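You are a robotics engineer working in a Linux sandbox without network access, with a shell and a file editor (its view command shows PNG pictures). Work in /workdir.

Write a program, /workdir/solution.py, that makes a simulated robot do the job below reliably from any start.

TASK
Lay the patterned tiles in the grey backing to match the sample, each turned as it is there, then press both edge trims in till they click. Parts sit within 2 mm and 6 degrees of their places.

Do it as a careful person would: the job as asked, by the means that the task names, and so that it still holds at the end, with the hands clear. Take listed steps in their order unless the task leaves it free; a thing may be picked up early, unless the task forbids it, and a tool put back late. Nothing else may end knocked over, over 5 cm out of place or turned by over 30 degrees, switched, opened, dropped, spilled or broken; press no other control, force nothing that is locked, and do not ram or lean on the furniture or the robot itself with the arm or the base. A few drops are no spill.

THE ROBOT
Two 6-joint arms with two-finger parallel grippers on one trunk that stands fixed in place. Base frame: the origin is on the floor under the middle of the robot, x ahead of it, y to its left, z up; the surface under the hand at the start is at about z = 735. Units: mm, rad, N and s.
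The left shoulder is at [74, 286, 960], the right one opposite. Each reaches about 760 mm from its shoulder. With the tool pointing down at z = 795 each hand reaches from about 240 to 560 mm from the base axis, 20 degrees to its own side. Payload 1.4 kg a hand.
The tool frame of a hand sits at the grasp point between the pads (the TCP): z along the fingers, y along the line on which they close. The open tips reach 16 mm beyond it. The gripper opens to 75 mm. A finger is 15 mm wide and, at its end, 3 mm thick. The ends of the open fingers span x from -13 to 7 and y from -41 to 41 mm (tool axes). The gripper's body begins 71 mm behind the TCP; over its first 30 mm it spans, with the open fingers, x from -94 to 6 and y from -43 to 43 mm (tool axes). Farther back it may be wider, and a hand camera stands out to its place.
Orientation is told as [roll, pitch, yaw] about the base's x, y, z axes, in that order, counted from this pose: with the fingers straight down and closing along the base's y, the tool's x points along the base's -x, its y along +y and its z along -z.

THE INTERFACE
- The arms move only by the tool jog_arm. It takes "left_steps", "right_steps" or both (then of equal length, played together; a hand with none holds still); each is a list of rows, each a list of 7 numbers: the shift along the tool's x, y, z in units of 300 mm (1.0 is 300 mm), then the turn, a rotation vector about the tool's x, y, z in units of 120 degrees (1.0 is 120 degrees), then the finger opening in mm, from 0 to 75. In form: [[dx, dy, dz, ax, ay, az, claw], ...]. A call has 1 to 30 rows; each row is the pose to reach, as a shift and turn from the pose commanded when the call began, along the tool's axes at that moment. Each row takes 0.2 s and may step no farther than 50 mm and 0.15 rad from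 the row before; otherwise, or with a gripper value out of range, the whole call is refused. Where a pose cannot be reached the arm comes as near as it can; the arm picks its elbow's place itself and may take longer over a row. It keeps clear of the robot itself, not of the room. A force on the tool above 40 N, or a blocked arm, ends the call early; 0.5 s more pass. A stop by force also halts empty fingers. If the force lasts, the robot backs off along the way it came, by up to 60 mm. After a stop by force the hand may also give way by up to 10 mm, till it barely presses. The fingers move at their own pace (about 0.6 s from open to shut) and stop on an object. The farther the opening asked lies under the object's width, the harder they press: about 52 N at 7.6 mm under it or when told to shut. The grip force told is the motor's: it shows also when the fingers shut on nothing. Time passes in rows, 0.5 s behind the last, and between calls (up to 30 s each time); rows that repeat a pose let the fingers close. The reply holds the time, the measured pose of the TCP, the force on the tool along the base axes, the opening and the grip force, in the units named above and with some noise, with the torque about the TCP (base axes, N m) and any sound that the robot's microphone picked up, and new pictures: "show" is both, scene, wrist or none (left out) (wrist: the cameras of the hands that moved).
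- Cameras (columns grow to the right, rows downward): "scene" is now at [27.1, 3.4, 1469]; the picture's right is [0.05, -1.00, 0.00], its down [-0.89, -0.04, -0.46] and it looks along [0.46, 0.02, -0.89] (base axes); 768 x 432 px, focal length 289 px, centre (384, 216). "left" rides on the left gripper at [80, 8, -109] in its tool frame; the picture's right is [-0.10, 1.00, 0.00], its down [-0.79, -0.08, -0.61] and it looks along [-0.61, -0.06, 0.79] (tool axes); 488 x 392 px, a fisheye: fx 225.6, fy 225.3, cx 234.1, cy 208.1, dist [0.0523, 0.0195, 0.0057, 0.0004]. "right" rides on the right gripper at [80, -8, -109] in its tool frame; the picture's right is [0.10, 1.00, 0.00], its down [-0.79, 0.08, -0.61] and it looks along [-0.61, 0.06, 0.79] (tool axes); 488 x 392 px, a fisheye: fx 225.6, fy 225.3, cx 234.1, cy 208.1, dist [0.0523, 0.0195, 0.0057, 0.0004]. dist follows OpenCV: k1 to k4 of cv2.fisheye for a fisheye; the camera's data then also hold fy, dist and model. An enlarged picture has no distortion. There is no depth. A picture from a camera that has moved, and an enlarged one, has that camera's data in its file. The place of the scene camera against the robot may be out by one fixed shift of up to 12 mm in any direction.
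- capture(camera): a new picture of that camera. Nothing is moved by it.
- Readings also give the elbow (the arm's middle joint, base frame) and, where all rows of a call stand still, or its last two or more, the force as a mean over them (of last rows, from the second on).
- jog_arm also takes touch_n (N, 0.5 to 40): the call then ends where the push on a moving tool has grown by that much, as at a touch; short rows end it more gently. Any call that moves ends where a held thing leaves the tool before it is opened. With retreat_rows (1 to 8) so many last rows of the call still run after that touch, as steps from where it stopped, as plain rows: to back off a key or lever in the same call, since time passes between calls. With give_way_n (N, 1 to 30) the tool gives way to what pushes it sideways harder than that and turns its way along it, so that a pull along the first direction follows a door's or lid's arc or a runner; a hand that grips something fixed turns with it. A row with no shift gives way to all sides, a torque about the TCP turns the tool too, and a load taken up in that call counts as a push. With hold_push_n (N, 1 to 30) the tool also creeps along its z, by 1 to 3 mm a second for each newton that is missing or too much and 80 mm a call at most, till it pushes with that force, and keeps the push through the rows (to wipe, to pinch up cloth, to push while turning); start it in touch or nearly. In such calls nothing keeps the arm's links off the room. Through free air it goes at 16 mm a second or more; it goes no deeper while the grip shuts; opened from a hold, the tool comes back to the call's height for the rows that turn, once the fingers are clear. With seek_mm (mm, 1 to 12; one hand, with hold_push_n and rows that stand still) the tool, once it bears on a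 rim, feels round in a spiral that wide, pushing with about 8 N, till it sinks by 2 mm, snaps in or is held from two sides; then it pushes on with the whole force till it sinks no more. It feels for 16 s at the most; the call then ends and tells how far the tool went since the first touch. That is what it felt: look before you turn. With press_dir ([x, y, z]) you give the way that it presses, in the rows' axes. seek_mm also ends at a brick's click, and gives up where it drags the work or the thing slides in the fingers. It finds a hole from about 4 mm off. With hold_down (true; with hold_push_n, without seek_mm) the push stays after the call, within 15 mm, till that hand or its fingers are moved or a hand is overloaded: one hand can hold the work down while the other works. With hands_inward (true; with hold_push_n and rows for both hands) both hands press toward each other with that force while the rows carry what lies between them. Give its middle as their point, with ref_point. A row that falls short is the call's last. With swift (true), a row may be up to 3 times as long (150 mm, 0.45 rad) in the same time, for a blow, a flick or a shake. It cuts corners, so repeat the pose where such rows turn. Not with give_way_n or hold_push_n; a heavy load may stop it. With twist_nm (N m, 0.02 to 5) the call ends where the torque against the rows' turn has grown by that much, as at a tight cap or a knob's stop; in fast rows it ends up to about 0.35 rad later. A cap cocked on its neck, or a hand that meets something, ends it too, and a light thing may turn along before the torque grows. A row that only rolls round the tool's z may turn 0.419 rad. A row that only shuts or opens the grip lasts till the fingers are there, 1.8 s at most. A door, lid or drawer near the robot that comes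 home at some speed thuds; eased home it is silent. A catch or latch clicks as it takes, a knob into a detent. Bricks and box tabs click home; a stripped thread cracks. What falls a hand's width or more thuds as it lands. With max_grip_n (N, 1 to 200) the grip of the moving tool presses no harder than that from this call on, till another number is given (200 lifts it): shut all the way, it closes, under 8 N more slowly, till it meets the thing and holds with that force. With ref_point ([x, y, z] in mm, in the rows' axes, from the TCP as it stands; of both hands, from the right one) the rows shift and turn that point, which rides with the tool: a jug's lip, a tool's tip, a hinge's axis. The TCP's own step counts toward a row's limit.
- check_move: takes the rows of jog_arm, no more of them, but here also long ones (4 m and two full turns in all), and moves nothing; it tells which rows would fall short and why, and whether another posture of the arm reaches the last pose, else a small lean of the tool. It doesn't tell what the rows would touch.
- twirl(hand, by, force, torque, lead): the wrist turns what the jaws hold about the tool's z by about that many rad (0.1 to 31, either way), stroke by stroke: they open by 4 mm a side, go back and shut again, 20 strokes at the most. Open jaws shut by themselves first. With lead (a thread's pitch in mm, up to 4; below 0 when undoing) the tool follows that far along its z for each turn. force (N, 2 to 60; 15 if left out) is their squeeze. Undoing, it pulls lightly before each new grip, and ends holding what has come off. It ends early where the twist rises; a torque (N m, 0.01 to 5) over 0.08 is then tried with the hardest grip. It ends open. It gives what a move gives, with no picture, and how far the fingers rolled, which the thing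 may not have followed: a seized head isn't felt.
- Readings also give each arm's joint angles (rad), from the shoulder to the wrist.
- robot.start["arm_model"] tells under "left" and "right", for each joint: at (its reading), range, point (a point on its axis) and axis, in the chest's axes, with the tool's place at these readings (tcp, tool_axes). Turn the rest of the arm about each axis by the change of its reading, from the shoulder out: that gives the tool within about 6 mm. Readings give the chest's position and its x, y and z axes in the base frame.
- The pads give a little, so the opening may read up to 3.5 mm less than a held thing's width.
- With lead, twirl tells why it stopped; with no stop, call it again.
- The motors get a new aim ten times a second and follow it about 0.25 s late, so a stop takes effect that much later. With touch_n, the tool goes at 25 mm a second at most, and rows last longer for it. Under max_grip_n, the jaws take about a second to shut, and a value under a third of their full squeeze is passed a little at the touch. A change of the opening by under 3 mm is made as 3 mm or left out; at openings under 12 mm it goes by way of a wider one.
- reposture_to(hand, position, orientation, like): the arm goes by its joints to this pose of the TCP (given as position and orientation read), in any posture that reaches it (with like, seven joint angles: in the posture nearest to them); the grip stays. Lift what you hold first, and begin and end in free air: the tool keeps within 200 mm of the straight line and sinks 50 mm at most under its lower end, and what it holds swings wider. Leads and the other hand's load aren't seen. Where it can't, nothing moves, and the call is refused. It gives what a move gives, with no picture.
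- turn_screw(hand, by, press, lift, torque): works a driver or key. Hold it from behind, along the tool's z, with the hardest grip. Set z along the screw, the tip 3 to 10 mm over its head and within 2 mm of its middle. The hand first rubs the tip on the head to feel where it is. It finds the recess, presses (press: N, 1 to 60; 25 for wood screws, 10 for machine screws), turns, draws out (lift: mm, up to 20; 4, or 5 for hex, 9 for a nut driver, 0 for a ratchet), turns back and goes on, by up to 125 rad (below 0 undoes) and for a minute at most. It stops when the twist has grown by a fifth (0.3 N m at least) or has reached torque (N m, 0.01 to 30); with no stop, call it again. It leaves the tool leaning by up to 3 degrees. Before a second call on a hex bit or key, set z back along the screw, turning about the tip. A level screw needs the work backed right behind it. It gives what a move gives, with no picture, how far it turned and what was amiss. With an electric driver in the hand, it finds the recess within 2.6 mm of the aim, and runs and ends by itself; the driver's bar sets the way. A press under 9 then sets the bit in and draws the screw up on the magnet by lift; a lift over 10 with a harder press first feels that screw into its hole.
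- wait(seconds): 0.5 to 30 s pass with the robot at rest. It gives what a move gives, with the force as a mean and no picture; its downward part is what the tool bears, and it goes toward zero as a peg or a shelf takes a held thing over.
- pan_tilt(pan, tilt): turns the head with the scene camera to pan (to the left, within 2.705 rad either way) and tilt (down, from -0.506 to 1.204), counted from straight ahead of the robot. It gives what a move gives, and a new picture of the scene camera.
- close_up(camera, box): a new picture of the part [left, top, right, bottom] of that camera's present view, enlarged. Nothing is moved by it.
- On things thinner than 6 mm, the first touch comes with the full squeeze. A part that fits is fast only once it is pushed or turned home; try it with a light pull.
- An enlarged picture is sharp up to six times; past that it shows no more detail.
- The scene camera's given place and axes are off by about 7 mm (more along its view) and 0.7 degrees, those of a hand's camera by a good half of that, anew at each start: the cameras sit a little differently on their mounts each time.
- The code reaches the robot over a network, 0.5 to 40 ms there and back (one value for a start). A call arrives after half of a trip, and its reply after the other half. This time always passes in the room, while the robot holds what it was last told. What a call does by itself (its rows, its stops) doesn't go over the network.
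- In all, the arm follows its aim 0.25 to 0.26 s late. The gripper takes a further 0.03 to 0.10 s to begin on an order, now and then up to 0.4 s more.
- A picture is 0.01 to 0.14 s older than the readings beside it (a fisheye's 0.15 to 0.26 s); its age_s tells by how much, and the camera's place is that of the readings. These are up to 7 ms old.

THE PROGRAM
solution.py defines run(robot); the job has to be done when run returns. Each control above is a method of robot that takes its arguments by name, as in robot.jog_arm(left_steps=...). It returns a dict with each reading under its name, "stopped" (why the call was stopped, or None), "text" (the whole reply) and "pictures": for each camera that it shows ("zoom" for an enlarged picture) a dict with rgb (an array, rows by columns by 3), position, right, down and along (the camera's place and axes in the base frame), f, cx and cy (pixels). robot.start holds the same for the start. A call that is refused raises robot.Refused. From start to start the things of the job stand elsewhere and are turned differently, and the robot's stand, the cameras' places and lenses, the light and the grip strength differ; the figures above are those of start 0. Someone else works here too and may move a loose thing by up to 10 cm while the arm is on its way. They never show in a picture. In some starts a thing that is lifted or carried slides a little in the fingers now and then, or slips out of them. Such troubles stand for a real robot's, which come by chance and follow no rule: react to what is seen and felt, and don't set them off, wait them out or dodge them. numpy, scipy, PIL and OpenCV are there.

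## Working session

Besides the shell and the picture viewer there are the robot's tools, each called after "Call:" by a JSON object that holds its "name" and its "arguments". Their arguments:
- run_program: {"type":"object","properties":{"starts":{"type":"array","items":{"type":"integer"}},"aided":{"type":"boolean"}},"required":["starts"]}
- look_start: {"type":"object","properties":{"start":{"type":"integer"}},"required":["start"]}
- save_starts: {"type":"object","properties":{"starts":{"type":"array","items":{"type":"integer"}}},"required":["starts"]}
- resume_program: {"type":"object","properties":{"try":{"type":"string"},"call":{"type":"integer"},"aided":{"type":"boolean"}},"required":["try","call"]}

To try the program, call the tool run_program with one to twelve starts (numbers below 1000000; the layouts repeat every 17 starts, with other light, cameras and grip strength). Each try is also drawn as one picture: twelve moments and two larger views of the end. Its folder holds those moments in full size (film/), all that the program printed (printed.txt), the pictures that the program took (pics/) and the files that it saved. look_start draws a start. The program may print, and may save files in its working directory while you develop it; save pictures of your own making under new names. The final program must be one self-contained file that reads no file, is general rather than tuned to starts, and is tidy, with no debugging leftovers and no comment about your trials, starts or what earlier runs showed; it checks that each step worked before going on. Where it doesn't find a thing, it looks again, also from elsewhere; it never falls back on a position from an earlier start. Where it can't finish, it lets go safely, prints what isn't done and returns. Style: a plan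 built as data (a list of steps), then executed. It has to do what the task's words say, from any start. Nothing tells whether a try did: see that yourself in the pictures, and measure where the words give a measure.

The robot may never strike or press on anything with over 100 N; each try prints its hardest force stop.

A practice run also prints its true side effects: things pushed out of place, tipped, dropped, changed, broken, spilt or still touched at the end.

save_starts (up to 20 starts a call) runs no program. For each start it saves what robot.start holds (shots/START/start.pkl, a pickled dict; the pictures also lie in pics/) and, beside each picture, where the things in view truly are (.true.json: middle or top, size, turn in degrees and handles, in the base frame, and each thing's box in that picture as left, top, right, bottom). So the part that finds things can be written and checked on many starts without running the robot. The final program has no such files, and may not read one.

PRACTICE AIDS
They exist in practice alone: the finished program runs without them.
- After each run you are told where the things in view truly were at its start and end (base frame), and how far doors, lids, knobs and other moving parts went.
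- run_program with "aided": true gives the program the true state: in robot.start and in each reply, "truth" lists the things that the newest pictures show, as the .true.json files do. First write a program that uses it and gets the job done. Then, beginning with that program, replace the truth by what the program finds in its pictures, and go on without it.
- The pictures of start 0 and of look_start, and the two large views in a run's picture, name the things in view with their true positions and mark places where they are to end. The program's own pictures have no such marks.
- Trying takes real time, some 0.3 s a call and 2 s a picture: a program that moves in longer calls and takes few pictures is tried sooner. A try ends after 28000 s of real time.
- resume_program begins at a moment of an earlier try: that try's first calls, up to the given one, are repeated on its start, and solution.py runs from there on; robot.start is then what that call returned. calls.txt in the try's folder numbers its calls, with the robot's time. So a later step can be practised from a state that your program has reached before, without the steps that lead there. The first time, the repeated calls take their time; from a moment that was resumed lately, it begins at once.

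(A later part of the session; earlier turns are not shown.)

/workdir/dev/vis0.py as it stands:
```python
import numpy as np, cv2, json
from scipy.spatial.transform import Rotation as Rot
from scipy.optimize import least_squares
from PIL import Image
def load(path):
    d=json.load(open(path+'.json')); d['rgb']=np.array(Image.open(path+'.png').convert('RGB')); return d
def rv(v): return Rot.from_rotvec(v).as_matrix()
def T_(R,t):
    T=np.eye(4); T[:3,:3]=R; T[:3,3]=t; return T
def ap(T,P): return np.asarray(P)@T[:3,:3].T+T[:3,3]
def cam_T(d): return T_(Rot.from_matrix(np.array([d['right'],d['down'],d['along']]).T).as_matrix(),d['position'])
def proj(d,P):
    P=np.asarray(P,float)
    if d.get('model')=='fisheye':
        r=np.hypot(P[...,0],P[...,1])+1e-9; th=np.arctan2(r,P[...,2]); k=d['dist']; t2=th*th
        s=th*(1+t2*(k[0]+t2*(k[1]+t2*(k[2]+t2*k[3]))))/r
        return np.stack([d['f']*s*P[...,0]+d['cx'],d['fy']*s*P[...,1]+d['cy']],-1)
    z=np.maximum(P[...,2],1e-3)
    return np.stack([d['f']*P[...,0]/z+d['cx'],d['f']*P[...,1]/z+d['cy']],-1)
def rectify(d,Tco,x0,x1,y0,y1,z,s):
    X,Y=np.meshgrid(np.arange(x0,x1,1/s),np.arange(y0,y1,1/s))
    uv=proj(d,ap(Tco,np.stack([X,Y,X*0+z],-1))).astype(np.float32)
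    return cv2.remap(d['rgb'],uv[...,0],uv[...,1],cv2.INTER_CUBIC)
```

View /tmp/m.png

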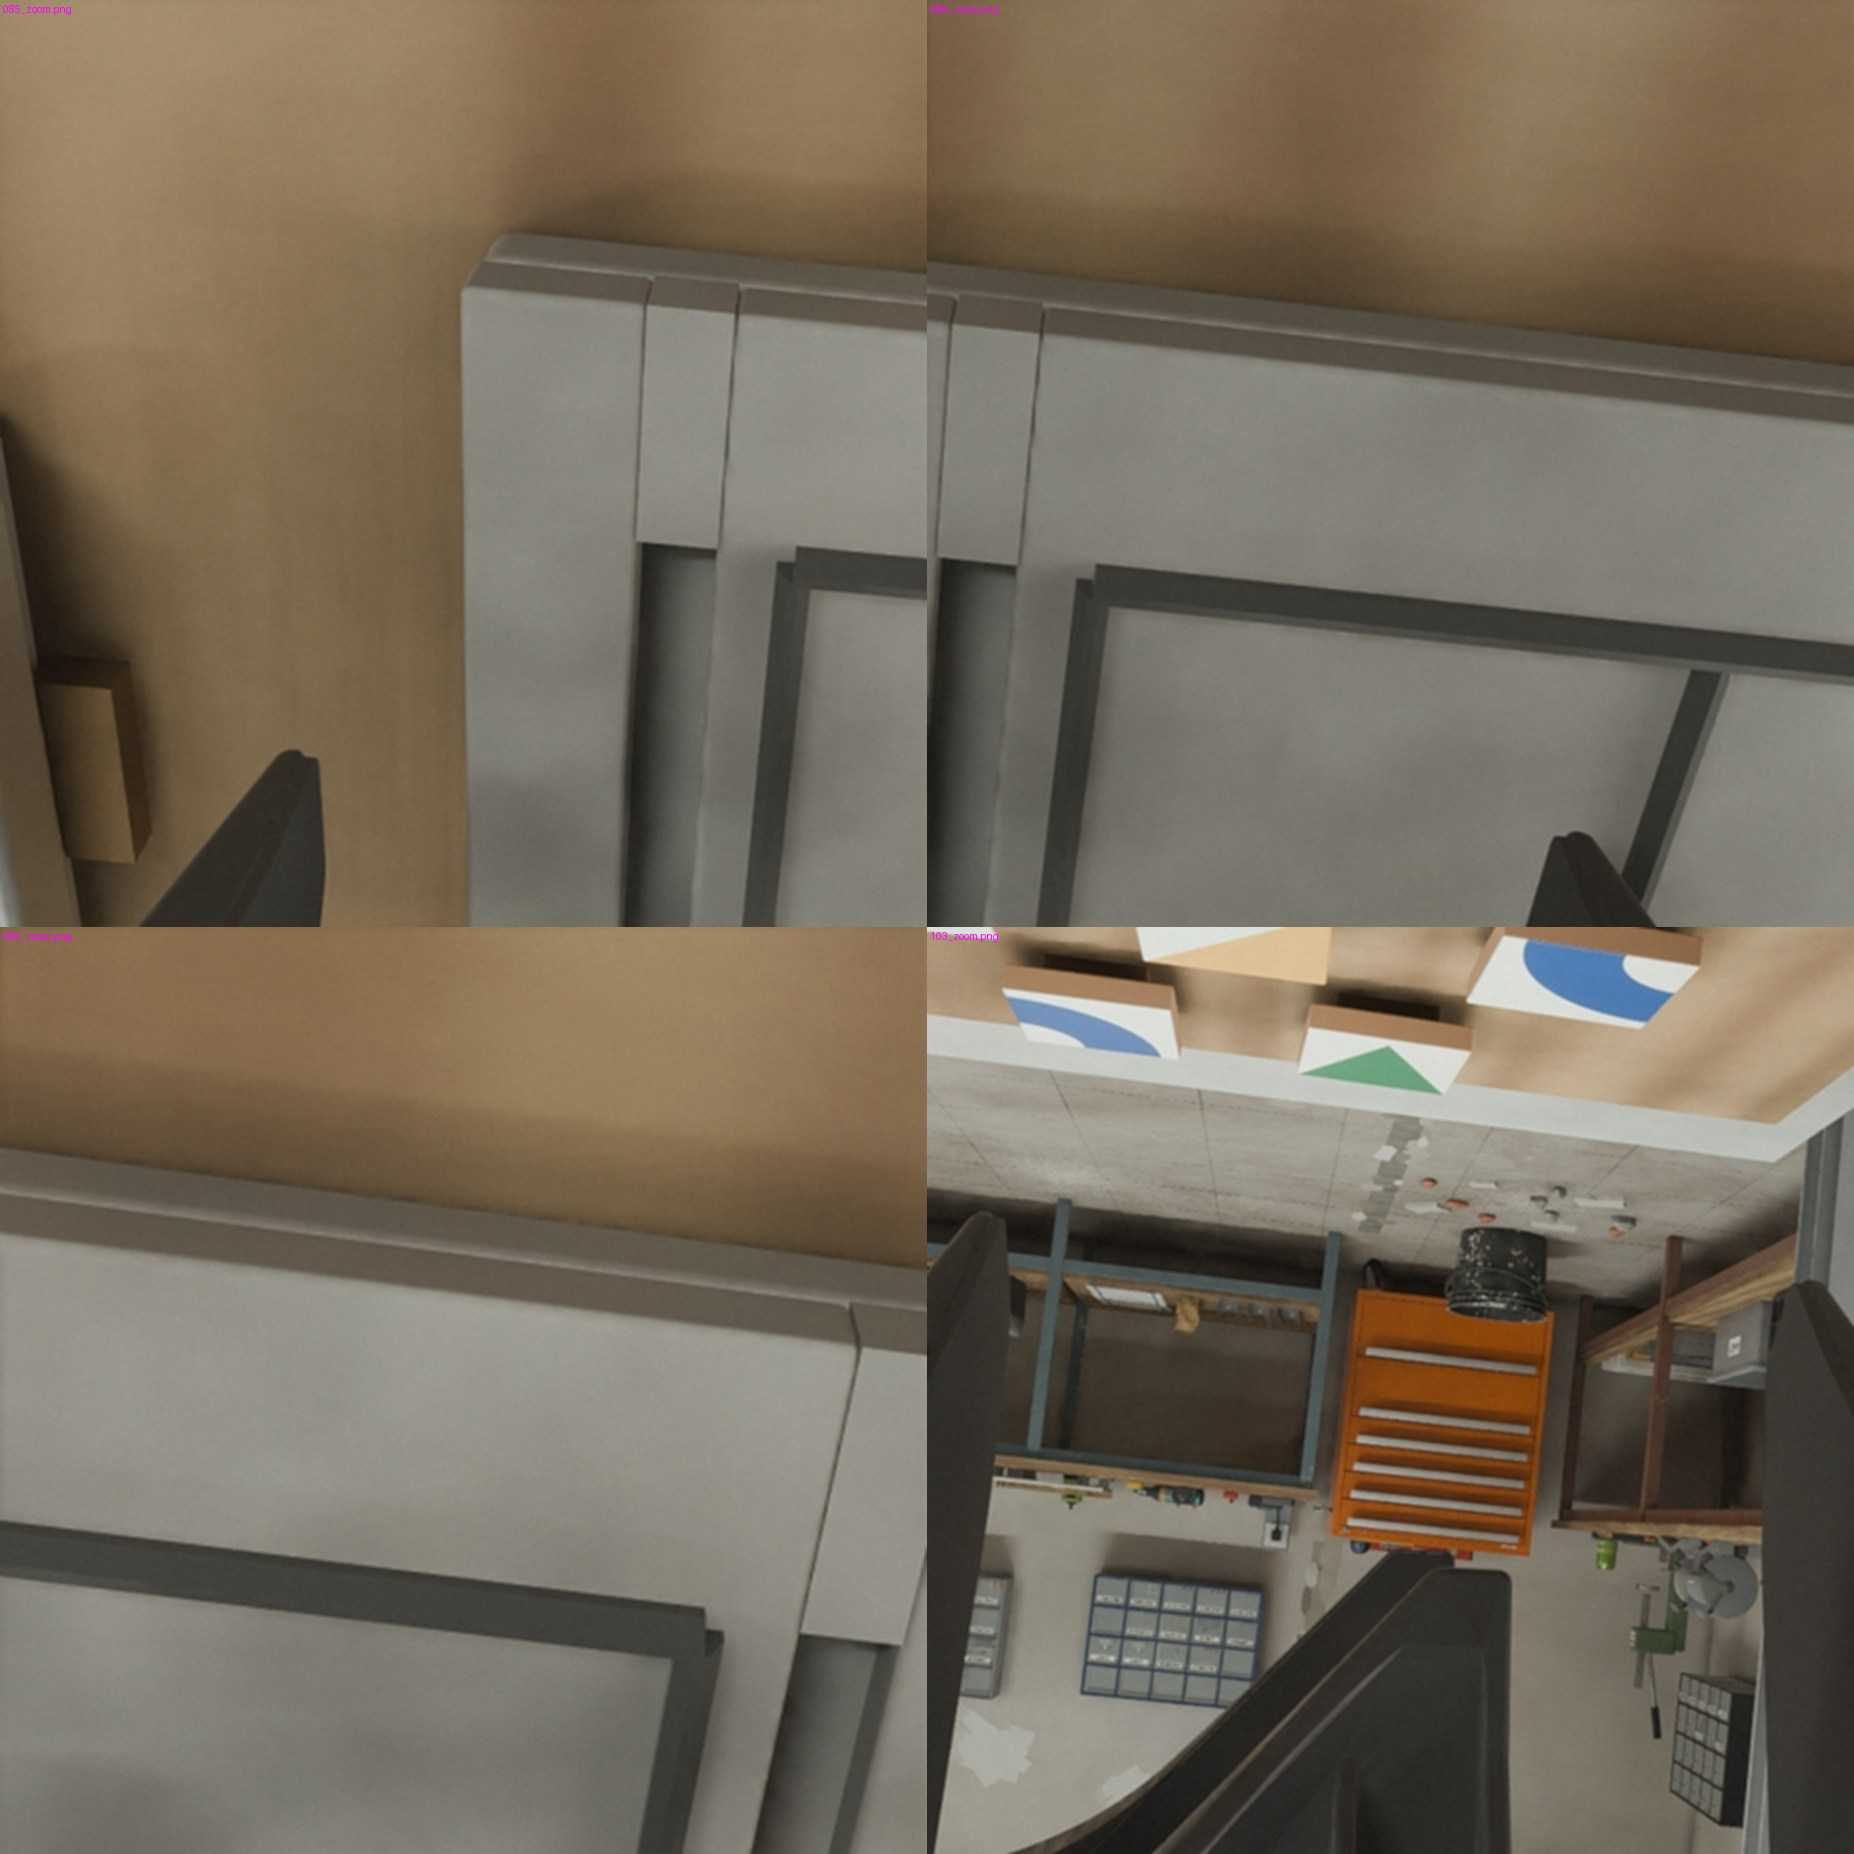

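```bash
cd /workdir; cat > dev/g2.py <<'EOF'
import sys,glob,pickle; sys.path.insert(0,'dev')
from vis0 import *
np.set_printoptions(precision=2,suppress=True,linewidth=200)
names=['pitch','b','h1','h2','s_in','s_out','s_len','W','L']
g0=np.array([54,1.4,2.5,4,60.5,67.5,136,82,155.])
def model(g,C):
    pitch,b,h1,h2,si,so,sl,W,L=g
    P=[];D=[];S=[];K=[]
    def add(p,d,s,k): P.append(p);D.append(d);S.append(s);K.append(k)
    for ax,lines,ts in ((0,np.arange(-1,2)*pitch,[c*54+o for c in range(-2,3) for o in(-18,-12,-6,0,6,12,18)]),(1,(np.arange(6)-2.5)*pitch,[c*54+o for c in(-.5,.5) for o in(-18,-12,-6,0,6,12,18)])):
        e=np.eye(3)[ax]; d=np.eye(3)[1-ax]
        for c in lines:
            prof=np.array([[-b,0],[-b,h1],[0,h2],[b,h1],[b,0]])
            sl_=(c+prof[:,0]-C[ax])/(C[2]-prof[:,1])
            for i,s in((np.argmin(sl_),-1),(np.argmax(sl_),1)):
                for t in ts: add(e*(c+prof[i,0])+d*t+[0,0,prof[i,1]],d,e*s,0)
    ex,ey=np.eye(3)[:2]
    for s in(-1,1):
        for t in np.arange(-125,126,8.):
            add([s*si,t,0],ey,-s*ex,1); add([s*so,t,0],ey,s*ex,2)
            add([s*W,t,0],ey,-s*ex,3)
        for t in np.arange(-70,71,6.): add([t,s*L,0],ex,-s*ey,4)
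        for u in(-1,1):
            for t in(-1.5,0,1.5): add([u*64+t,s*sl,0],ex,s*ey,5)
    return np.array(P),np.array(D),np.array(S),np.array(K)
def meas(d,T,g,rng):
    C=np.linalg.inv(T)[:3,3]; P,D,S,K=model(g,C)
    uv=proj(d,ap(T,P)); t=proj(d,ap(T,P+D*.1))-uv; t/=np.linalg.norm(t,axis=1)[:,None]
    n=np.c_[-t[:,1],t[:,0]]; n*=np.sign(((proj(d,ap(T,P+S*.1))-uv)*n).sum(1))[:,None]
    s=np.arange(-rng-1,rng+1.01,.25); gr=d['gray']
    pr=0
    for o in(-2,-1,0,1,2):
        q=(uv[:,None]+n[:,None]*s[None,:,None]+t[:,None]*o).astype(np.float32); pr=pr+cv2.remap(gr,q[...,0],q[...,1],cv2.INTER_CUBIC,borderValue=float('nan'))/5
    G=pr[:,4:]-pr[:,:-4]; s=s[2:-2]; ok=np.isfinite(G).all(1); G=np.nan_to_num(G)
    i=np.clip(G.argmax(1),1,len(s)-2); a=np.arange(len(i)); g1,g2,g3=G[a,i-1],G[a,i],G[a,i+1]
    off=s[i]+.25*np.clip((g1-g3)/(2*(g1-2*g2+g3)-1e-9),-1,1); ok&=(g2>5)&(i>1)&(i<len(s)-2)&(ap(T,P)[:,2]>20)
    return uv+n*off[:,None],n,ok,K
if __name__=='__main__':
    Two=T_(np.eye(3),[415,-25,765]); z=load('runs/003_start7/pics/004_zoom'); E=np.load('/tmp/T.npy')
    corr=np.linalg.inv(Two)@cam_T(z)@E
    files=['runs/003_start7/pics/%03d_zoom'%i for i in(4,7,12,15,18)]+['runs/004_start7/pics/%03d_zoom'%i for i in(4,81,84,89)]
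    V=[];TT=[]
    from scipy.ndimage import gaussian_filter
    for f in files:
        d=load(f); d['gray']=d['rgb'].astype(np.float32)[...,2].copy()
        T=np.linalg.inv(cam_T(d))@Two@corr
        best=None
        gs=gaussian_filter(d['gray'],1.5)
        P,D,S,K=model(g0,np.linalg.inv(T)[:3,3]); P=P[K==0]
        for dx in np.arange(-14,15,1.):
            for dy in np.arange(-14,15,1.):
                for dz in(-6,-3,0,3,6):
                    T2=T@T_(np.eye(3),[dx,dy,dz]); uv=proj(d,ap(T2,P+0)).round().astype(int); m=(uv>=0).all(1)&(uv<488).all(1)
                    if 'bh' not in d: d['bh']=cv2.morphologyEx(gs,cv2.MORPH_BLACKHAT,np.ones((25,25)))
                    sc=d['bh'][uv[m,1],uv[m,0]].mean()
                    if best is None or sc>best[0]: best=(sc,T2)
        T=best[1]
        for rng in(10,7,5,3,2):
            q,n,ok,K=meas(d,T,g0,rng); P=model(g0,np.linalg.inv(T)[:3,3])[0]
            r=least_squares(lambda x:((proj(d,ap(T@T_(rv(x[:3]),x[3:]),P))-q)*n).sum(1)[ok],np.zeros(6),loss='cauchy',f_scale=rng/4)
            T=T@T_(rv(r.x[:3]),r.x[3:])
        e=np.linalg.inv(Two)@cam_T(d)@T
        print(f,ok.sum(),np.median(abs(r.fun)),e[:3,3],np.degrees(Rot.from_matrix(e[:3,:3]).as_rotvec())); V.append(d);TT.append(T)
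    g=g0.copy()
    for it in range(3):
        M=[meas(d,T,g,2.5) for d,T in zip(V,TT)]
        def res(x):
            gg=g.copy(); gg[1:]+=x[:8]; o=[]
            for k,(d,T,(q,n,ok,K)) in enumerate(zip(V,TT,M)):
                y=x[9+6*k:15+6*k]; P=model(gg,np.linalg.inv(T)[:3,3])[0]
                o.append((((proj(d,ap(T@T_(rv(y[:3]),y[3:]),P))-q)*n).sum(1)+x[8])[ok])
            return np.concatenate(o)
        r=least_squares(res,np.zeros(9+6*len(V)),loss='cauchy',f_scale=.3,max_nfev=12)
        g[1:]+=r.x[:8]; TT=[T@T_(rv(r.x[9+6*k:12+6*k]),r.x[12+6*k:15+6*k]) for k,T in enumerate(TT)]
        print(dict(zip(names,g.round(2))),'bias',r.x[8],np.median(abs(r.fun)))
    pickle.dump(dict(zip(files,TT)),open('/tmp/poses.pkl','wb'))
EOF
time python3 dev/g2.py
```

```text
runs/003_start7/pics/004_zoom 618 0.1658057305898255 [ 0.23 13.03 -1.02] [ 0.26  0.75 -2.17]
runs/003_start7/pics/007_zoom 272 0.13781621987604048 [ 0.52  5.69 -5.52] [ 1.17  0.56 -1.66]
runs/003_start7/pics/012_zoom 185 0.19877853591910208 [ 4.85 -6.48  3.07] [ 1.08  0.41 -1.82]
runs/003_start7/pics/015_zoom 218 0.1704787481077492 [-3.71  3.78  1.72] [1.   0.98 0.08]
runs/003_start7/pics/018_zoom 284 0.14635768196297044 [-1.4   8.72  0.77] [ 1.08  1.27 -1.74]
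runs/004_start7/pics/004_zoom 288 0.16860864756083083 [ 0.96 11.15 -1.19] [ 0.92  0.64 -1.6 ]
runs/004_start7/pics/081_zoom 255 0.20291565762246502 [-2.37  3.5   1.55] [ 1.25  1.04 -1.17]
runs/004_start7/pics/084_zoom 236 0.18671208436247078 [ 1.34 -1.96  3.23] [1.1  1.32 0.2 ]
runs/004_start7/pics/089_zoom 237 0.11690303616094819 [-11.88   1.81   0.64] [ 1.12  1.14 -1.81]
{'pitch': np.float64(54.0), 'b': np.float64(1.5), 'h1': np.float64(2.09), 'h2': np.float64(4.22), 's_in': np.float64(60.43), 's_out': np.float64(67.65), 's_len': np.float64(135.61), 'W': np.float64(81.76), 'L': np.float64(154.93)} bias -0.26572108050182336 0.12945866722326965
{'pitch': np.float64(54.0), 'b': np.float64(1.49), 'h1': np.float64(2.11), 'h2': np.float64(4.22), 's_in': np.float64(60.44), 's_out': np.float64(67.65), 's_len': np.float64(135.62), 'W': np.float64(81.76), 'L': np.float64(154.93)} bias -0.2580819980473655 0.130105643130069
{'pitch': np.float64(54.0), 'b': np.float64(1.49), 'h1': np.float64(2.09), 'h2': np.float64(4.22), 's_in': np.float64(60.44), 's_out': np.float64(67.65), 's_len': np.float64(135.62), 'W': np.float64(81.76), 'L': np.float64(154.94)} bias -0.2553905316112254 0.12970346816546932
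real	0m40.614s
user	0m43.767s
sys	0m0.084s
```

```bash
cd /workdir; cat > dev/g3.py <<'EOF'
import sys; sys.path.insert(0,'dev')
from g2 import *
poses=pickle.load(open('/tmp/poses.pkl','rb'))
Two=T_(np.eye(3),[415,-25,765]); f='runs/004_start7/pics/004_zoom'; z=load(f); corr=np.linalg.inv(Two)@cam_T(z)@poses[f]
g0[:]=[54,1.5,2.2,4.2,60.45,67.65,135.6,81.8,155]
Ttc=T_(np.eye(3),[0,0,0])
for i in (4,16,26,36,46,56,66):
    d=load('runs/004_start7/pics/%03d_zoom'%i); d['gray']=d['rgb'].astype(np.float32)[...,2].copy()
    T=np.linalg.inv(cam_T(d))@Two@corr
    for rng in(14,10,7,5,3,2,2):
        q,n,ok,K=meas(d,T,g0,rng); P=model(g0,np.linalg.inv(T)[:3,3])[0]
        r=least_squares(lambda x:((proj(d,ap(T@T_(rv(x[:3]),x[3:]),P))-q)*n).sum(1)[ok],np.zeros(6),loss='cauchy',f_scale=rng/4)
        T=T@T_(rv(r.x[:3]),r.x[3:])
    Tt=Two@np.linalg.inv(T); Tr=cam_T(d); tip=np.array([0,0,135.])
    print(i,np.median(abs(r.fun)).round(2),'read',ap(Tr,tip),'true',ap(Tt,tip),'diff',ap(Tt,tip)-ap(Tr,tip),np.degrees(Rot.from_matrix(Tt[:3,:3]@Tr[:3,:3].T).as_rotvec()))
EOF
python3 dev/g3.py
```

```text
4 0.24 read [402.44 -49.51 815.81] true [401.88 -60.19 817.16] diff [ -0.56 -10.68   1.35] [-0.9  -0.72  1.59]
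16 0.24 read [409.44 -46.59 815.09] true [408.08 -49.44 812.64] diff [-1.36 -2.85 -2.45] [-1.   -0.65  1.85]
26 0.27 read [397.73 -50.15 811.27] true [397.95 -54.81 808.04] diff [ 0.22 -4.66 -3.23] [-1.01 -0.5   1.67]
36 0.25 read [402.76 -41.45 815.23] true [402.38 -46.47 812.49] diff [-0.38 -5.02 -2.74] [-0.98 -0.63  1.6 ]
46 0.26 read [401.31 -51.93 811.16] true [398.83 -59.18 807.96] diff [-2.48 -7.25 -3.2 ] [-0.92 -0.77  1.98]
56 0.23 read [401.11 -49.67 816.99] true [400.44 -53.81 813.81] diff [-0.67 -4.15 -3.17] [-0.97 -0.64  1.68]
66 0.26 read [403.4  -47.94 812.52] true [402.78 -52.16 810.32] diff [-0.62 -4.22 -2.2 ] [-1.   -0.63  1.67]
```

```bash
cd /workdir; cat > dev/g4.py <<'EOF'
import sys; sys.path.insert(0,'dev')
from vis0 import *
import pickle
poses=pickle.load(open('/tmp/poses.pkl','rb'))
f='runs/003_start7/pics/004_zoom'; T=poses[f]
d=load('runs/003_start7/pics/003_right')
im=rectify(d,T,-120,240,-380,380,-2,2.2).transpose(1,0,2).copy()
Image.fromarray(im).save('/tmp/a.png')
# tile pattern from the close views
ims=[]
for f,c in (('runs/003_start7/pics/027_right',(110,-225)),('runs/003_start7/pics/014_right',(20,-225)),('runs/003_start7/pics/014_right',(-70,-225))):
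    d=load(f); Two=T_(np.eye(3),[415,-25,765]); z=load('runs/003_start7/pics/015_zoom'); corr=np.linalg.inv(Two)@cam_T(z)@poses['runs/003_start7/pics/015_zoom']
    T=np.linalg.inv(cam_T(d))@Two@corr
    ims.append(rectify(d,T,c[0]-45,c[0]+45,c[1]-45,c[1]+45,-2,6))
Image.fromarray(np.vstack([np.hstack(ims)[:,:1620],np.pad(im,((0,0),(0,0),(0,0)))[:,:1620]])).save('/tmp/m.png')
EOF
python3 dev/g4.py
```

```text
(no output)
```

View /tmp/m.png

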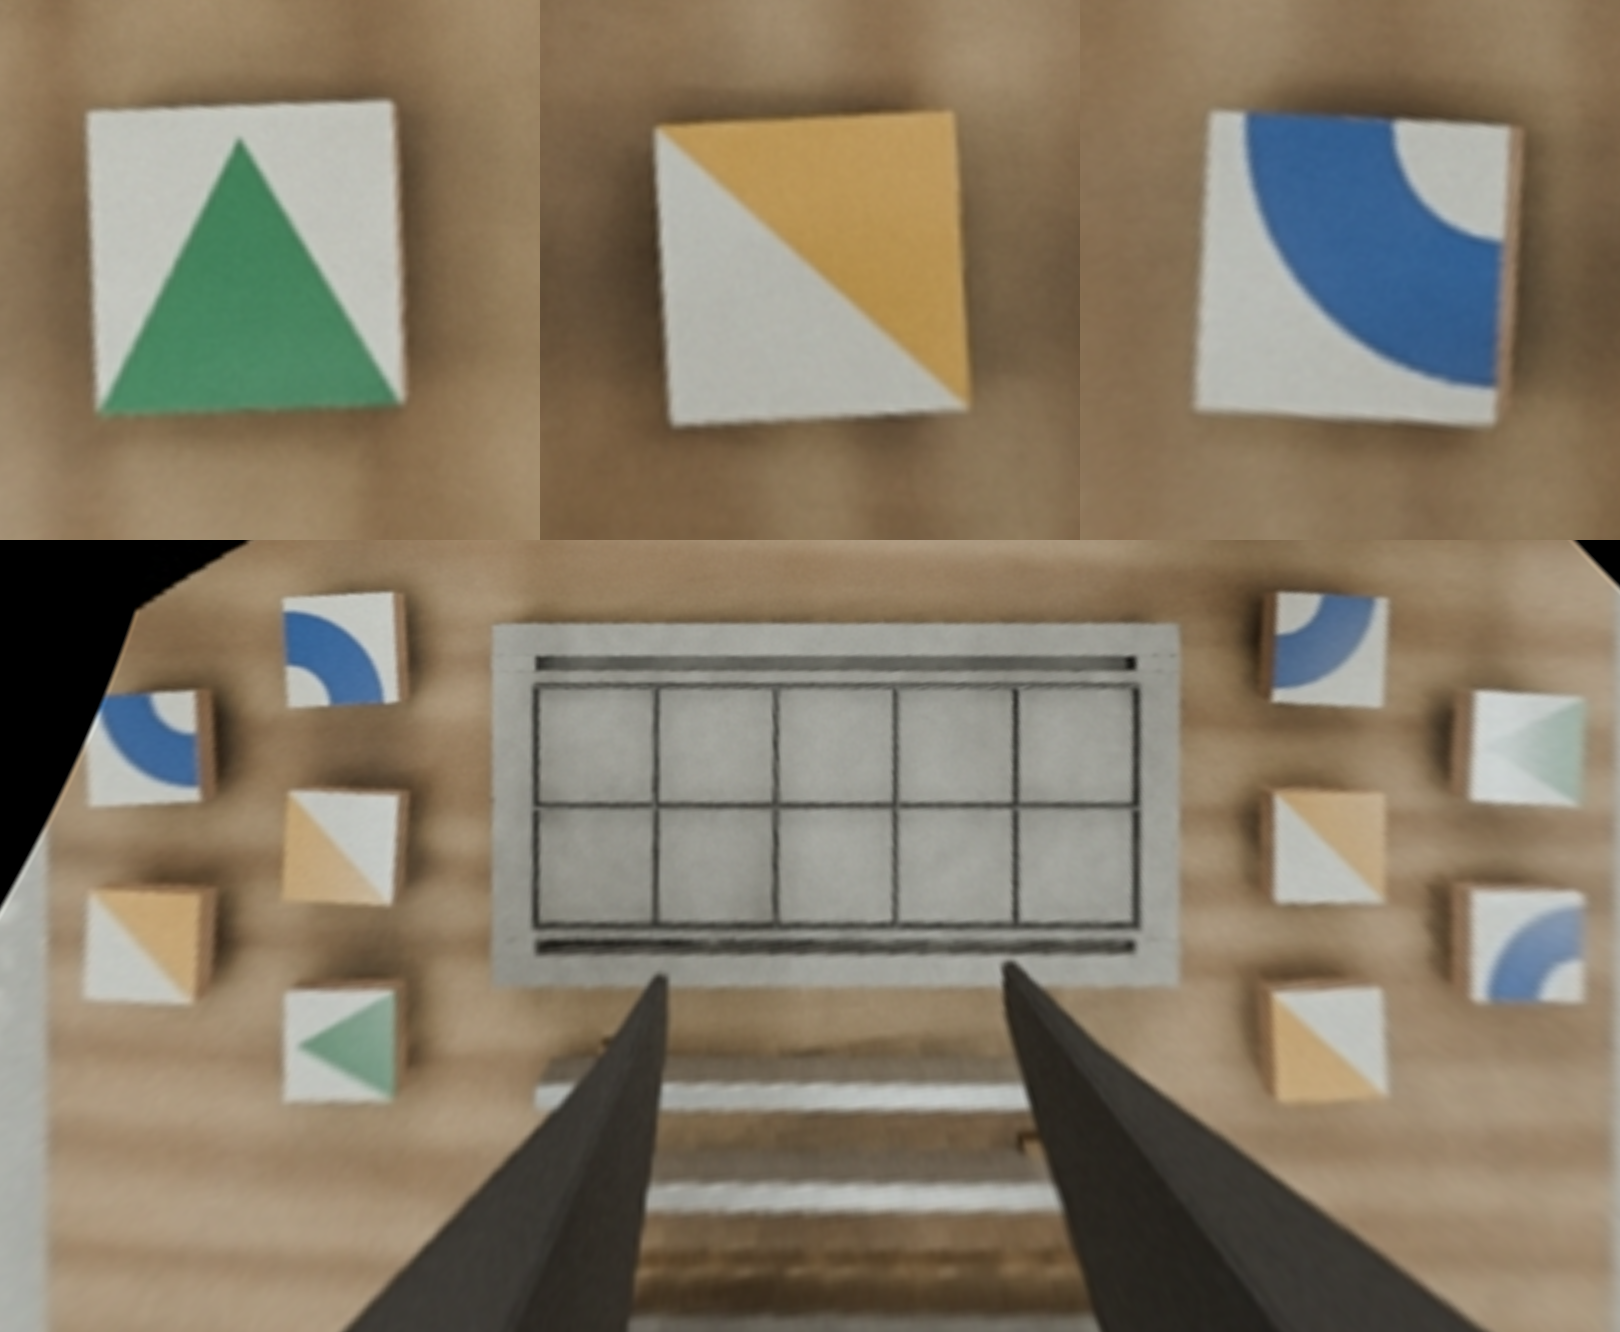

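```bash
mkdir -p /workdir/src; cd /workdir; cat > src/a_geometry.py <<'EOF'
"""Lay patterned tiles in a backing as the sample shows, then press in two edge trims.

Every position that matters is measured with the hand cameras, by fitting the
edges of known shapes.  The kit frame sits in the middle of the backing's floor:
x points at the sample, y runs along the rows and z is up.  Units: mm, rad, N.
"""
import itertools
from collections import namedtuple

import cv2
import numpy as np
from scipy.optimize import linear_sum_assignment
from scipy.spatial.transform import Rotation

# ---------------------------------------------------------------- geometry

X, Y, Z = np.eye(3)
DOWN = np.diag([-1.0, 1.0, -1.0])
DEG = np.pi / 180
QUARTER = np.pi / 2


def turn(vector):
    return cv2.Rodrigues(np.array(vector, float))[0]


def rotvec(rotation):
    return Rotation.from_matrix(rotation).as_rotvec()


def pose(position=(0, 0, 0), rotation=None):
    result = np.eye(4)
    result[:3, 3] = position
    if rotation is not None:
        result[:3, :3] = rotation
    return result


def flat(x, y, z, yaw=0.0):
    return pose((x, y, z), turn(Z * yaw))


def twist(step):
    """The pose of a 6-vector: shift first, rotation vector second."""
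    return pose(step[:3], turn(step[3:]))


def untwist(frame):
    return np.r_[frame[:3, 3], rotvec(frame[:3, :3])]


def inv(frame):
    return pose(-frame[:3, :3].T @ frame[:3, 3], frame[:3, :3].T)


def carry(frame, points):
    return np.asarray(points, float) @ frame[:3, :3].T + frame[:3, 3]


def raised(frame, height):
    return pose(Z * height) @ frame


def heading(frame):
    return np.arctan2(frame[1, 0], frame[0, 0])


def tilt(frame):
    return np.arccos(np.clip(frame[2, 2], -1, 1))


def wrap(angle, period=2 * np.pi):
    return (angle + period / 2) % period - period / 2


def between(a, b, share):
    """The pose part way along the straight, evenly turning path from a to b."""
    spin = rotvec(a[:3, :3].T @ b[:3, :3])
    return pose(a[:3, 3] + share * (b[:3, 3] - a[:3, 3]), a[:3, :3] @ turn(share * spin))


def box(x, y, z):
    """Points on the edges of a box that is given by three (low, high) ranges."""
    return np.array(list(itertools.product(np.linspace(*x, 3), np.linspace(*y, 3), z)))


def norm(vectors):
    return np.linalg.norm(vectors, axis=-1)

EOF
cat > src/b_shapes.py <<'EOF'

# ---------------------------------------------------------------- shapes

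PITCH, RIB_HALF, RIB_WALL, RIB_TOP = 54.0, 1.5, 2.2, 4.2
BACKING_HALF = (81.8, 155.0)
SLOT_X, SLOT_HALF = 64.05, (3.6, 135.6)
BOARD_Z = -18.0
TILE_HALF, TILE_THICK = 25.0, 8.0
TRIM_HALF, TRIM_HEAD, TRIM_HEIGHT = (5.5, 135.0), 14.0, 21.0
CELLS = [((row - 0.5) * PITCH, (column - 2) * PITCH) for row in range(2) for column in range(5)]

# Colour mixes, each of which is higher inside its thing than around it.
MIXES = {"pale": (0.0, 0.3, 0.7), "blue": (-0.7, 0.0, 0.7),
         "green": (-0.9, 1.0, -0.1), "yellow": (0.45, 0.45, -0.9), "dark": (-0.3, -0.4, -0.3)}
MIX_NAMES = list(MIXES)
MIX_WEIGHTS = np.array(list(MIXES.values()), np.float32)
KINDS = ("blue", "green", "yellow")

# Points on an outline, the way into the thing there, the way along it, and the mix.
Edges = namedtuple("Edges", "points inward along mix")


def joined(parts):
    return Edges(*(np.concatenate(field) for field in zip(*parts)))


def chosen(edges, keep):
    return Edges(*(field[keep] for field in edges))


def placed(frame, edges):
    rotation = frame[:3, :3].T
    return Edges(carry(frame, edges.points), edges.inward @ rotation, edges.along @ rotation, edges.mix)


def stroke(a, b, mix, spacing, z=0.0):
    """The level edge from a to b that has the thing on its left."""
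    a, b = np.r_[a, z], np.r_[b, z]
    count = max(1, round(norm(b - a) / spacing))
    along = np.tile((b - a) / norm(b - a), (count, 1))
    points = a + np.outer((np.arange(count) + 0.5) / count, b - a)
    return Edges(points, np.cross(Z, along), along, np.full(count, MIX_NAMES.index(mix)))


def outline(corners, mix, spacing, z=0.0):
    """The edges of a polygon: anticlockwise for a thing, clockwise for a hole."""
    ends = zip(corners, np.roll(corners, -1, axis=0))
    return joined([stroke(a, b, mix, spacing, z) for a, b in ends])


def rectangle(half_x, half_y, x=0.0):
    return np.array([(x - half_x, -half_y), (x + half_x, -half_y), (x + half_x, half_y), (x - half_x, half_y)])


def pattern(kind):
    """The coloured polygon on a tile's top."""
    h = TILE_HALF
    if kind == "yellow":
        return np.array([(-h, -h), (h, -h), (-h, h)])
    if kind == "green":
        return np.array([(-h, -h), (h, -h), (0, 20.0)])
    angles = np.linspace(0, QUARTER, 25)
    ring = np.c_[np.cos(angles), np.sin(angles)]
    return np.r_[44.0 * ring, 19.0 * ring[::-2]] - h


def tile_edges(kind, spacing):
    """A tile's top, whose middle is the origin of the tile's frame."""
    patch = pattern(kind)
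    rim = outline(rectangle(TILE_HALF, TILE_HALF), "pale", spacing)
    inside = (rim.points + 0.3 * rim.inward)[:, :2]
    depth = np.array([cv2.pointPolygonTest(patch.astype(np.float32), tuple(p), True) for p in inside])
    colour = outline(patch, kind, spacing)
    thinning = max(1, round(spacing / 2.9)) if kind == "blue" else 1
    on_rim = np.abs(colour.points).max(axis=1) > TILE_HALF - 0.01
    colour = chosen(colour, on_rim | (np.arange(len(on_rim)) % thinning == 0))
    return joined([chosen(rim, depth < -1.5), colour])


def trim_edges(spacing):
    """A trim's top, whose middle is the origin of the trim's frame; y runs along it."""
    half_x, half_y = TRIM_HALF[0] - 0.5, TRIM_HALF[1] - 0.5
    side = stroke((half_x, -half_y), (half_x, half_y), "pale", spacing, -0.5)
    end = stroke((3.5, half_y), (-3.5, half_y), "pale", spacing / 5, -0.5)
    half = joined([side, end])
    return joined([half, placed(flat(0, 0, 0, np.pi), half)])


def backing_edges(eye, spacing):
    """The backing's rim, slots and ribs, as they are outlined from the point `eye`."""
    parts = [outline(rectangle(*BACKING_HALF), "pale", spacing)]
    parts += [outline(rectangle(*SLOT_HALF, x)[::-1], "pale", spacing) for x in (-SLOT_X, SLOT_X)]
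    section = np.array([(-RIB_HALF, 0), (-RIB_HALF, RIB_WALL), (0, RIB_TOP), (RIB_HALF, RIB_WALL), (RIB_HALF, 0)])
    for axis, across, lengthwise in ((0, 2, 5), (1, 5, 2)):
        normal, along = np.eye(3)[axis], np.eye(3)[1 - axis]
        offsets = np.linspace(-21, 21, round(42 / spacing) + 1)
        stations = np.add.outer((np.arange(lengthwise) - (lengthwise - 1) / 2) * PITCH, offsets).ravel()
        ones = np.ones((len(stations), 1))
        for place in (np.arange(across + 1) - across / 2) * PITCH:
            slope = (place + section[:, 0] - eye[axis]) / (eye[2] - section[:, 1])
            for (offset, z), side in ((section[slope.argmin()], -1), (section[slope.argmax()], 1)):
                points = np.outer(stations, along) + normal * (place + offset) + Z * z
                parts.append(Edges(points, ones * normal * side, ones * along, np.zeros(len(stations), int)))
    return joined(parts)


TILE_BODY = box((-TILE_HALF, TILE_HALF), (-TILE_HALF, TILE_HALF), (-TILE_THICK, 0))
TRIM_PIECES = [box((-TRIM_HALF[0], TRIM_HALF[0]), (y, y + 45), (-TRIM_HEIGHT, 0)) for y in range(-135, 135, 45)]

EOF
cat > src/c_vision.py <<'EOF'

# ---------------------------------------------------------------- pictures

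# A fitted pose, the share of its edges in view that were found, their number, and
# the information matrix of the pose in the thing's own axes.
Fit = namedtuple("Fit", "frame support count information")


class Picture:
    """One picture with its lens, its gradients and a mask of what is not hidden."""

    def __init__(self, data):
        self.rgb = np.asarray(data["rgb"], np.float32)
        self.focal = np.array([data["f"], data.get("fy", data["f"])], float)
        self.centre = np.array([data["cx"], data["cy"]], float)
        self.bend = data["dist"] if data.get("model") == "fisheye" else None
        axes = Rotation.from_matrix(np.array([data["right"], data["down"], data["along"]]).T)
        self.told = pose(data["position"], axes.as_matrix())
        smooth = cv2.GaussianBlur(self.rgb, (0, 0), 0.7)
        self.slopes = [cv2.Sobel(smooth, cv2.CV_32F, dx, 1 - dx) / 8 for dx in (1, 0)]
        rows, columns = np.indices(self.rgb.shape[:2])
        self.free = np.zeros(self.rgb.shape[:2], np.uint8)
        self.free[3:-3, 3:-3] = 1
        if self.bend is not None:
            self.free[np.hypot(columns - self.centre[0], rows - self.centre[1]) > 1.19 * self.focal[0]] = 0

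    def project(self, points):
        """Pixels of points that are given in the camera's frame."""
        across = points[..., :2]
        if self.bend is None:
            return np.clip(across / np.maximum(points[..., 2:], 1e-3), -9, 9) * self.focal + self.centre
        radius = norm(across) + 1e-9
        angle = np.minimum(np.arctan2(radius, points[..., 2]), 1.7)
        spread = angle * (1 + np.polyval(np.r_[self.bend[::-1], 0], angle ** 2))
        return across * (spread / radius)[..., None] * self.focal + self.centre

    @staticmethod
    def read(image, pixels, mode=cv2.INTER_LINEAR):
        pixels = pixels.astype(np.float32).reshape(len(pixels), -1, 2)
        return cv2.remap(image, pixels[..., 0], pixels[..., 1], mode)

    def masked(self, frame, bodies, margin=3, free=None):
        """The mask without the convex bodies that stand at this pose."""
        free = (self.free if free is None else free).copy()
        for body in bodies:
            hull = cv2.convexHull(np.round(self.project(carry(frame, body))).astype(np.int32))
            cv2.fillConvexPoly(free, hull, 0)
            cv2.polylines(free, [hull], True, 0, 2 * margin + 1)
        return free

    def in_view(self, frame, points, free=None):
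        pixels = self.project(carry(frame, points))
        return self.read(self.free if free is None else free, pixels, cv2.INTER_NEAREST)[:, 0] > 0

    def find_edges(self, frame, edges, reach):
        """The edge next to each model point: its pixel, its normal, and whether there is one."""
        pixels = self.project(carry(frame, edges.points))
        along = self.project(carry(frame, edges.points + 0.1 * edges.along)) - pixels
        along /= norm(along)[:, None] + 1e-9
        normal = along[:, ::-1] * (-1, 1)
        scale = 10 * np.sum((self.project(carry(frame, edges.points + 0.1 * edges.inward)) - pixels) * normal, 1)
        normal *= np.sign(scale)[:, None]
        span = np.clip(reach * np.abs(scale), 2.0, 30.0)
        steps = np.linspace(-1, 1, 41 if span.max() > 10 else 21)
        track = pixels[:, None] + (span[:, None] * steps)[..., None] * normal[:, None]
        slope = sum(self.read(self.slopes[k], track + side * along[:, None], cv2.INTER_CUBIC) * normal[:, None, k:k + 1]
                    for k in (0, 1) for side in (-0.8, 0.8)) / 2
        rise = np.einsum("nsc,nc->ns", slope, MIX_WEIGHTS[edges.mix])
        peaks = (rise[:, 1:-1] >= rise[:, :-2]) & (rise[:, 1:-1] > rise[:, 2:]) & (rise[:, 1:-1] > 1.5)
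        best = 1 + np.argmax(peaks * np.sqrt(np.abs(rise[:, 1:-1])) * np.exp(-steps[1:-1] ** 2), axis=1)
        before, top, after = (rise[np.arange(len(best)), best + k] for k in (-1, 0, 1))
        shift = np.clip((before - after) / (2 * (before - 2 * top + after) - 1e-6), -1, 1)
        offset = span * (steps[best] + shift * (steps[1] - steps[0]))
        return pixels + offset[:, None] * normal, normal, peaks.any(axis=1), span

    def fit(self, frame, edges, reaches, doubt, free=None):
        """Refine a thing's pose in the camera's frame; `doubt` is the spread of the first guess."""
        guess, prior = frame, np.diag(np.asarray(doubt, float) ** -2)
        support, count, information = 0.0, 0, np.zeros((6, 6))
        for reach in reaches:
            seen = chosen(edges, self.in_view(frame, edges.points, free))
            if len(seen.mix) < 8:
                return Fit(guess, 0.0, 0, np.zeros((6, 6)))
            target, normal, found, span = self.find_edges(frame, seen, reach)
            pixels = self.project(carry(frame, seen.points))
            push = np.stack([np.sum((self.project(carry(frame, seen.points + 0.01 * axis)) - pixels) * normal, 1)
                             for axis in (X, Y, Z)], 1) * 100
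            jacobian = np.c_[push, np.cross(seen.points, push)]
            miss, step, away = np.sum((target - pixels) * normal, 1), np.zeros(6), untwist(inv(guess) @ frame)
            for share in (0.6, 0.4, 0.25, 0.2, 0.2):
                width = share * span
                weight = found / (1 + ((miss - jacobian @ step) / width) ** 2) ** 2 / (2 * width) ** 2
                information = jacobian.T @ (jacobian * weight[:, None])
                step = np.linalg.solve(information + prior, jacobian.T @ (weight * miss) - prior @ away)
            frame = frame @ twist(step)
            good = found & (np.abs(miss - jacobian @ step) < np.maximum(0.9, 0.35 * span))
            support, count = good.mean(), int(good.sum())
        return Fit(frame, support, count, information)


class TopView:
    """A picture laid flat on the xy plane of a frame, for finding outlines anywhere in it."""

    def __init__(self, picture, frame, x_range, y_range, grain, free=None):
        self.grain, self.corner = grain, np.array([x_range[0], y_range[0]], float)
        xs, ys = np.meshgrid(np.arange(*x_range, grain), np.arange(*y_range, grain), indexing="ij")
        pixels = picture.project(carry(frame, np.stack([xs, ys, 0 * xs], -1)))
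        self.free = picture.read(picture.free if free is None else free, pixels, cv2.INTER_NEAREST).astype(np.float32)
        self.rgb = picture.read(cv2.GaussianBlur(picture.rgb, (0, 0), 0.6), pixels)
        self.fields = {}

    def field(self, mix):
        """The direction of the mix's slope, of length near one on any clear edge."""
        if mix not in self.fields:
            level = cv2.GaussianBlur(self.rgb @ MIX_WEIGHTS[mix], (0, 0), 0.7)
            slope = np.stack([cv2.Sobel(level, cv2.CV_32F, 1 - k, k) / 8 for k in (1, 0)])
            self.fields[mix] = slope * self.free / np.sqrt(np.sum(slope ** 2, 0) + 4.0 ** 2)
        return self.fields[mix]

    def score(self, edges, least_seen):
        """For each place, how well the outline agrees with the picture if it stands there."""
        total, seen = np.zeros_like(self.free), np.zeros_like(self.free)
        rows, columns = total.shape
        cells = np.round(edges.points[:, :2] / self.grain).astype(int).tolist()
        for (i, j), (nx, ny, _), mix in zip(cells, edges.inward.tolist(), edges.mix.tolist()):
            if abs(i) < rows and abs(j) < columns:
                here = np.s_[max(0, -i):rows - max(0, i), max(0, -j):columns - max(0, j)]
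                there = np.s_[max(0, i):rows - max(0, -i), max(0, j):columns - max(0, -j)]
                slope_x, slope_y = self.field(mix)
                total[here] += nx * slope_x[there] + ny * slope_y[there]
                seen[here] += self.free[there]
        return total / np.maximum(seen, least_seen * len(cells))

    def search(self, edges, yaws, threshold, spacing, least_seen=0.7, most=12):
        """The best places of an outline, as (score, pose in this view's frame)."""
        best, best_yaw = np.full_like(self.free, -1), np.zeros_like(self.free)
        for yaw in yaws:
            score = self.score(placed(flat(0, 0, 0, yaw), edges), least_seen)
            best_yaw[score > best] = yaw
            best = np.maximum(best, score)
        found = []
        while len(found) < most and best.max() > threshold:
            i, j = np.unravel_index(best.argmax(), best.shape)
            found.append((float(best[i, j]), flat(*(self.corner + self.grain * np.array([i, j])), 0, best_yaw[i, j])))
            cv2.circle(best, (int(j), int(i)), round(spacing / self.grain), -1, -1)
        return found

EOF
cat > dev/lib.py <<'EOF'
import glob as _g, pickle, json, time, sys
from PIL import Image
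for _f in sorted(_g.glob('/workdir/src/*.py')): exec(compile(open(_f).read(),_f,'exec'))
np.set_printoptions(precision=2,suppress=True,linewidth=200)
def load(path):
    d=json.load(open(path+'.json')); d['rgb']=np.array(Image.open(path+'.png').convert('RGB')); return d
def truth(s):
    T={}
    for c in ['scene','left','right']:
        for t in json.load(open(f'/workdir/shots/{s}/pics/000_{c}.true.json'))['things']: T[(t['name'],tuple(t['centre']))]=t
    return list(T.values())
def draw(pic,items,scale=2,mask=None):
    im=np.clip(pic.rgb,0,255).astype(np.uint8).copy()
    if mask is not None: im[mask==0]=im[mask==0]//2+np.array([0,0,90],np.uint8)
    im=cv2.resize(im,None,fx=scale,fy=scale,interpolation=cv2.INTER_CUBIC)
    for T,P,c in items:
        for u in pic.project(carry(T,P)): cv2.circle(im,tuple(np.round(((u+.5)*scale-.5)*8).astype(int).tolist()),8,c,-1,cv2.LINE_AA,3)
    return im
def grid(ims,cols,out='/tmp/m.png'):
    h=max(i.shape[0] for i in ims); w=max(i.shape[1] for i in ims); W=np.zeros((h*((len(ims)+cols-1)//cols),w*cols,3),np.uint8)
    for k,i in enumerate(ims): W[k//cols*h:k//cols*h+i.shape[0],k%cols*w:k%cols*w+i.shape[1]]=i
    Image.fromarray(W).save(out)
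EOF
cat > dev/f1.py <<'EOF'
exec(open('/workdir/dev/lib.py').read())
# finger views
ims=[]
for f,b in (('runs/003_start7/pics/022_zoom',(70,225,170,345)),('runs/003_start7/pics/022_zoom',(330,245,430,365)),('runs/004_start7/pics/108_zoom',(80,245,180,365)),('runs/004_start7/pics/108_zoom',(300,230,400,350)),('runs/004_start7/pics/111_zoom',(190,235,290,355)),('runs/004_start7/pics/103_zoom',(200,320,340,488))):
    im=load(f)['rgb'][b[1]:b[3],b[0]:b[2]].astype(float); im=(255*(im/255)**.6).astype(np.uint8); ims.append(cv2.resize(im,(600,720),interpolation=cv2.INTER_CUBIC))
grid(ims,3)
EOF
python3 dev/f1.py
```

```text
(no output)
```

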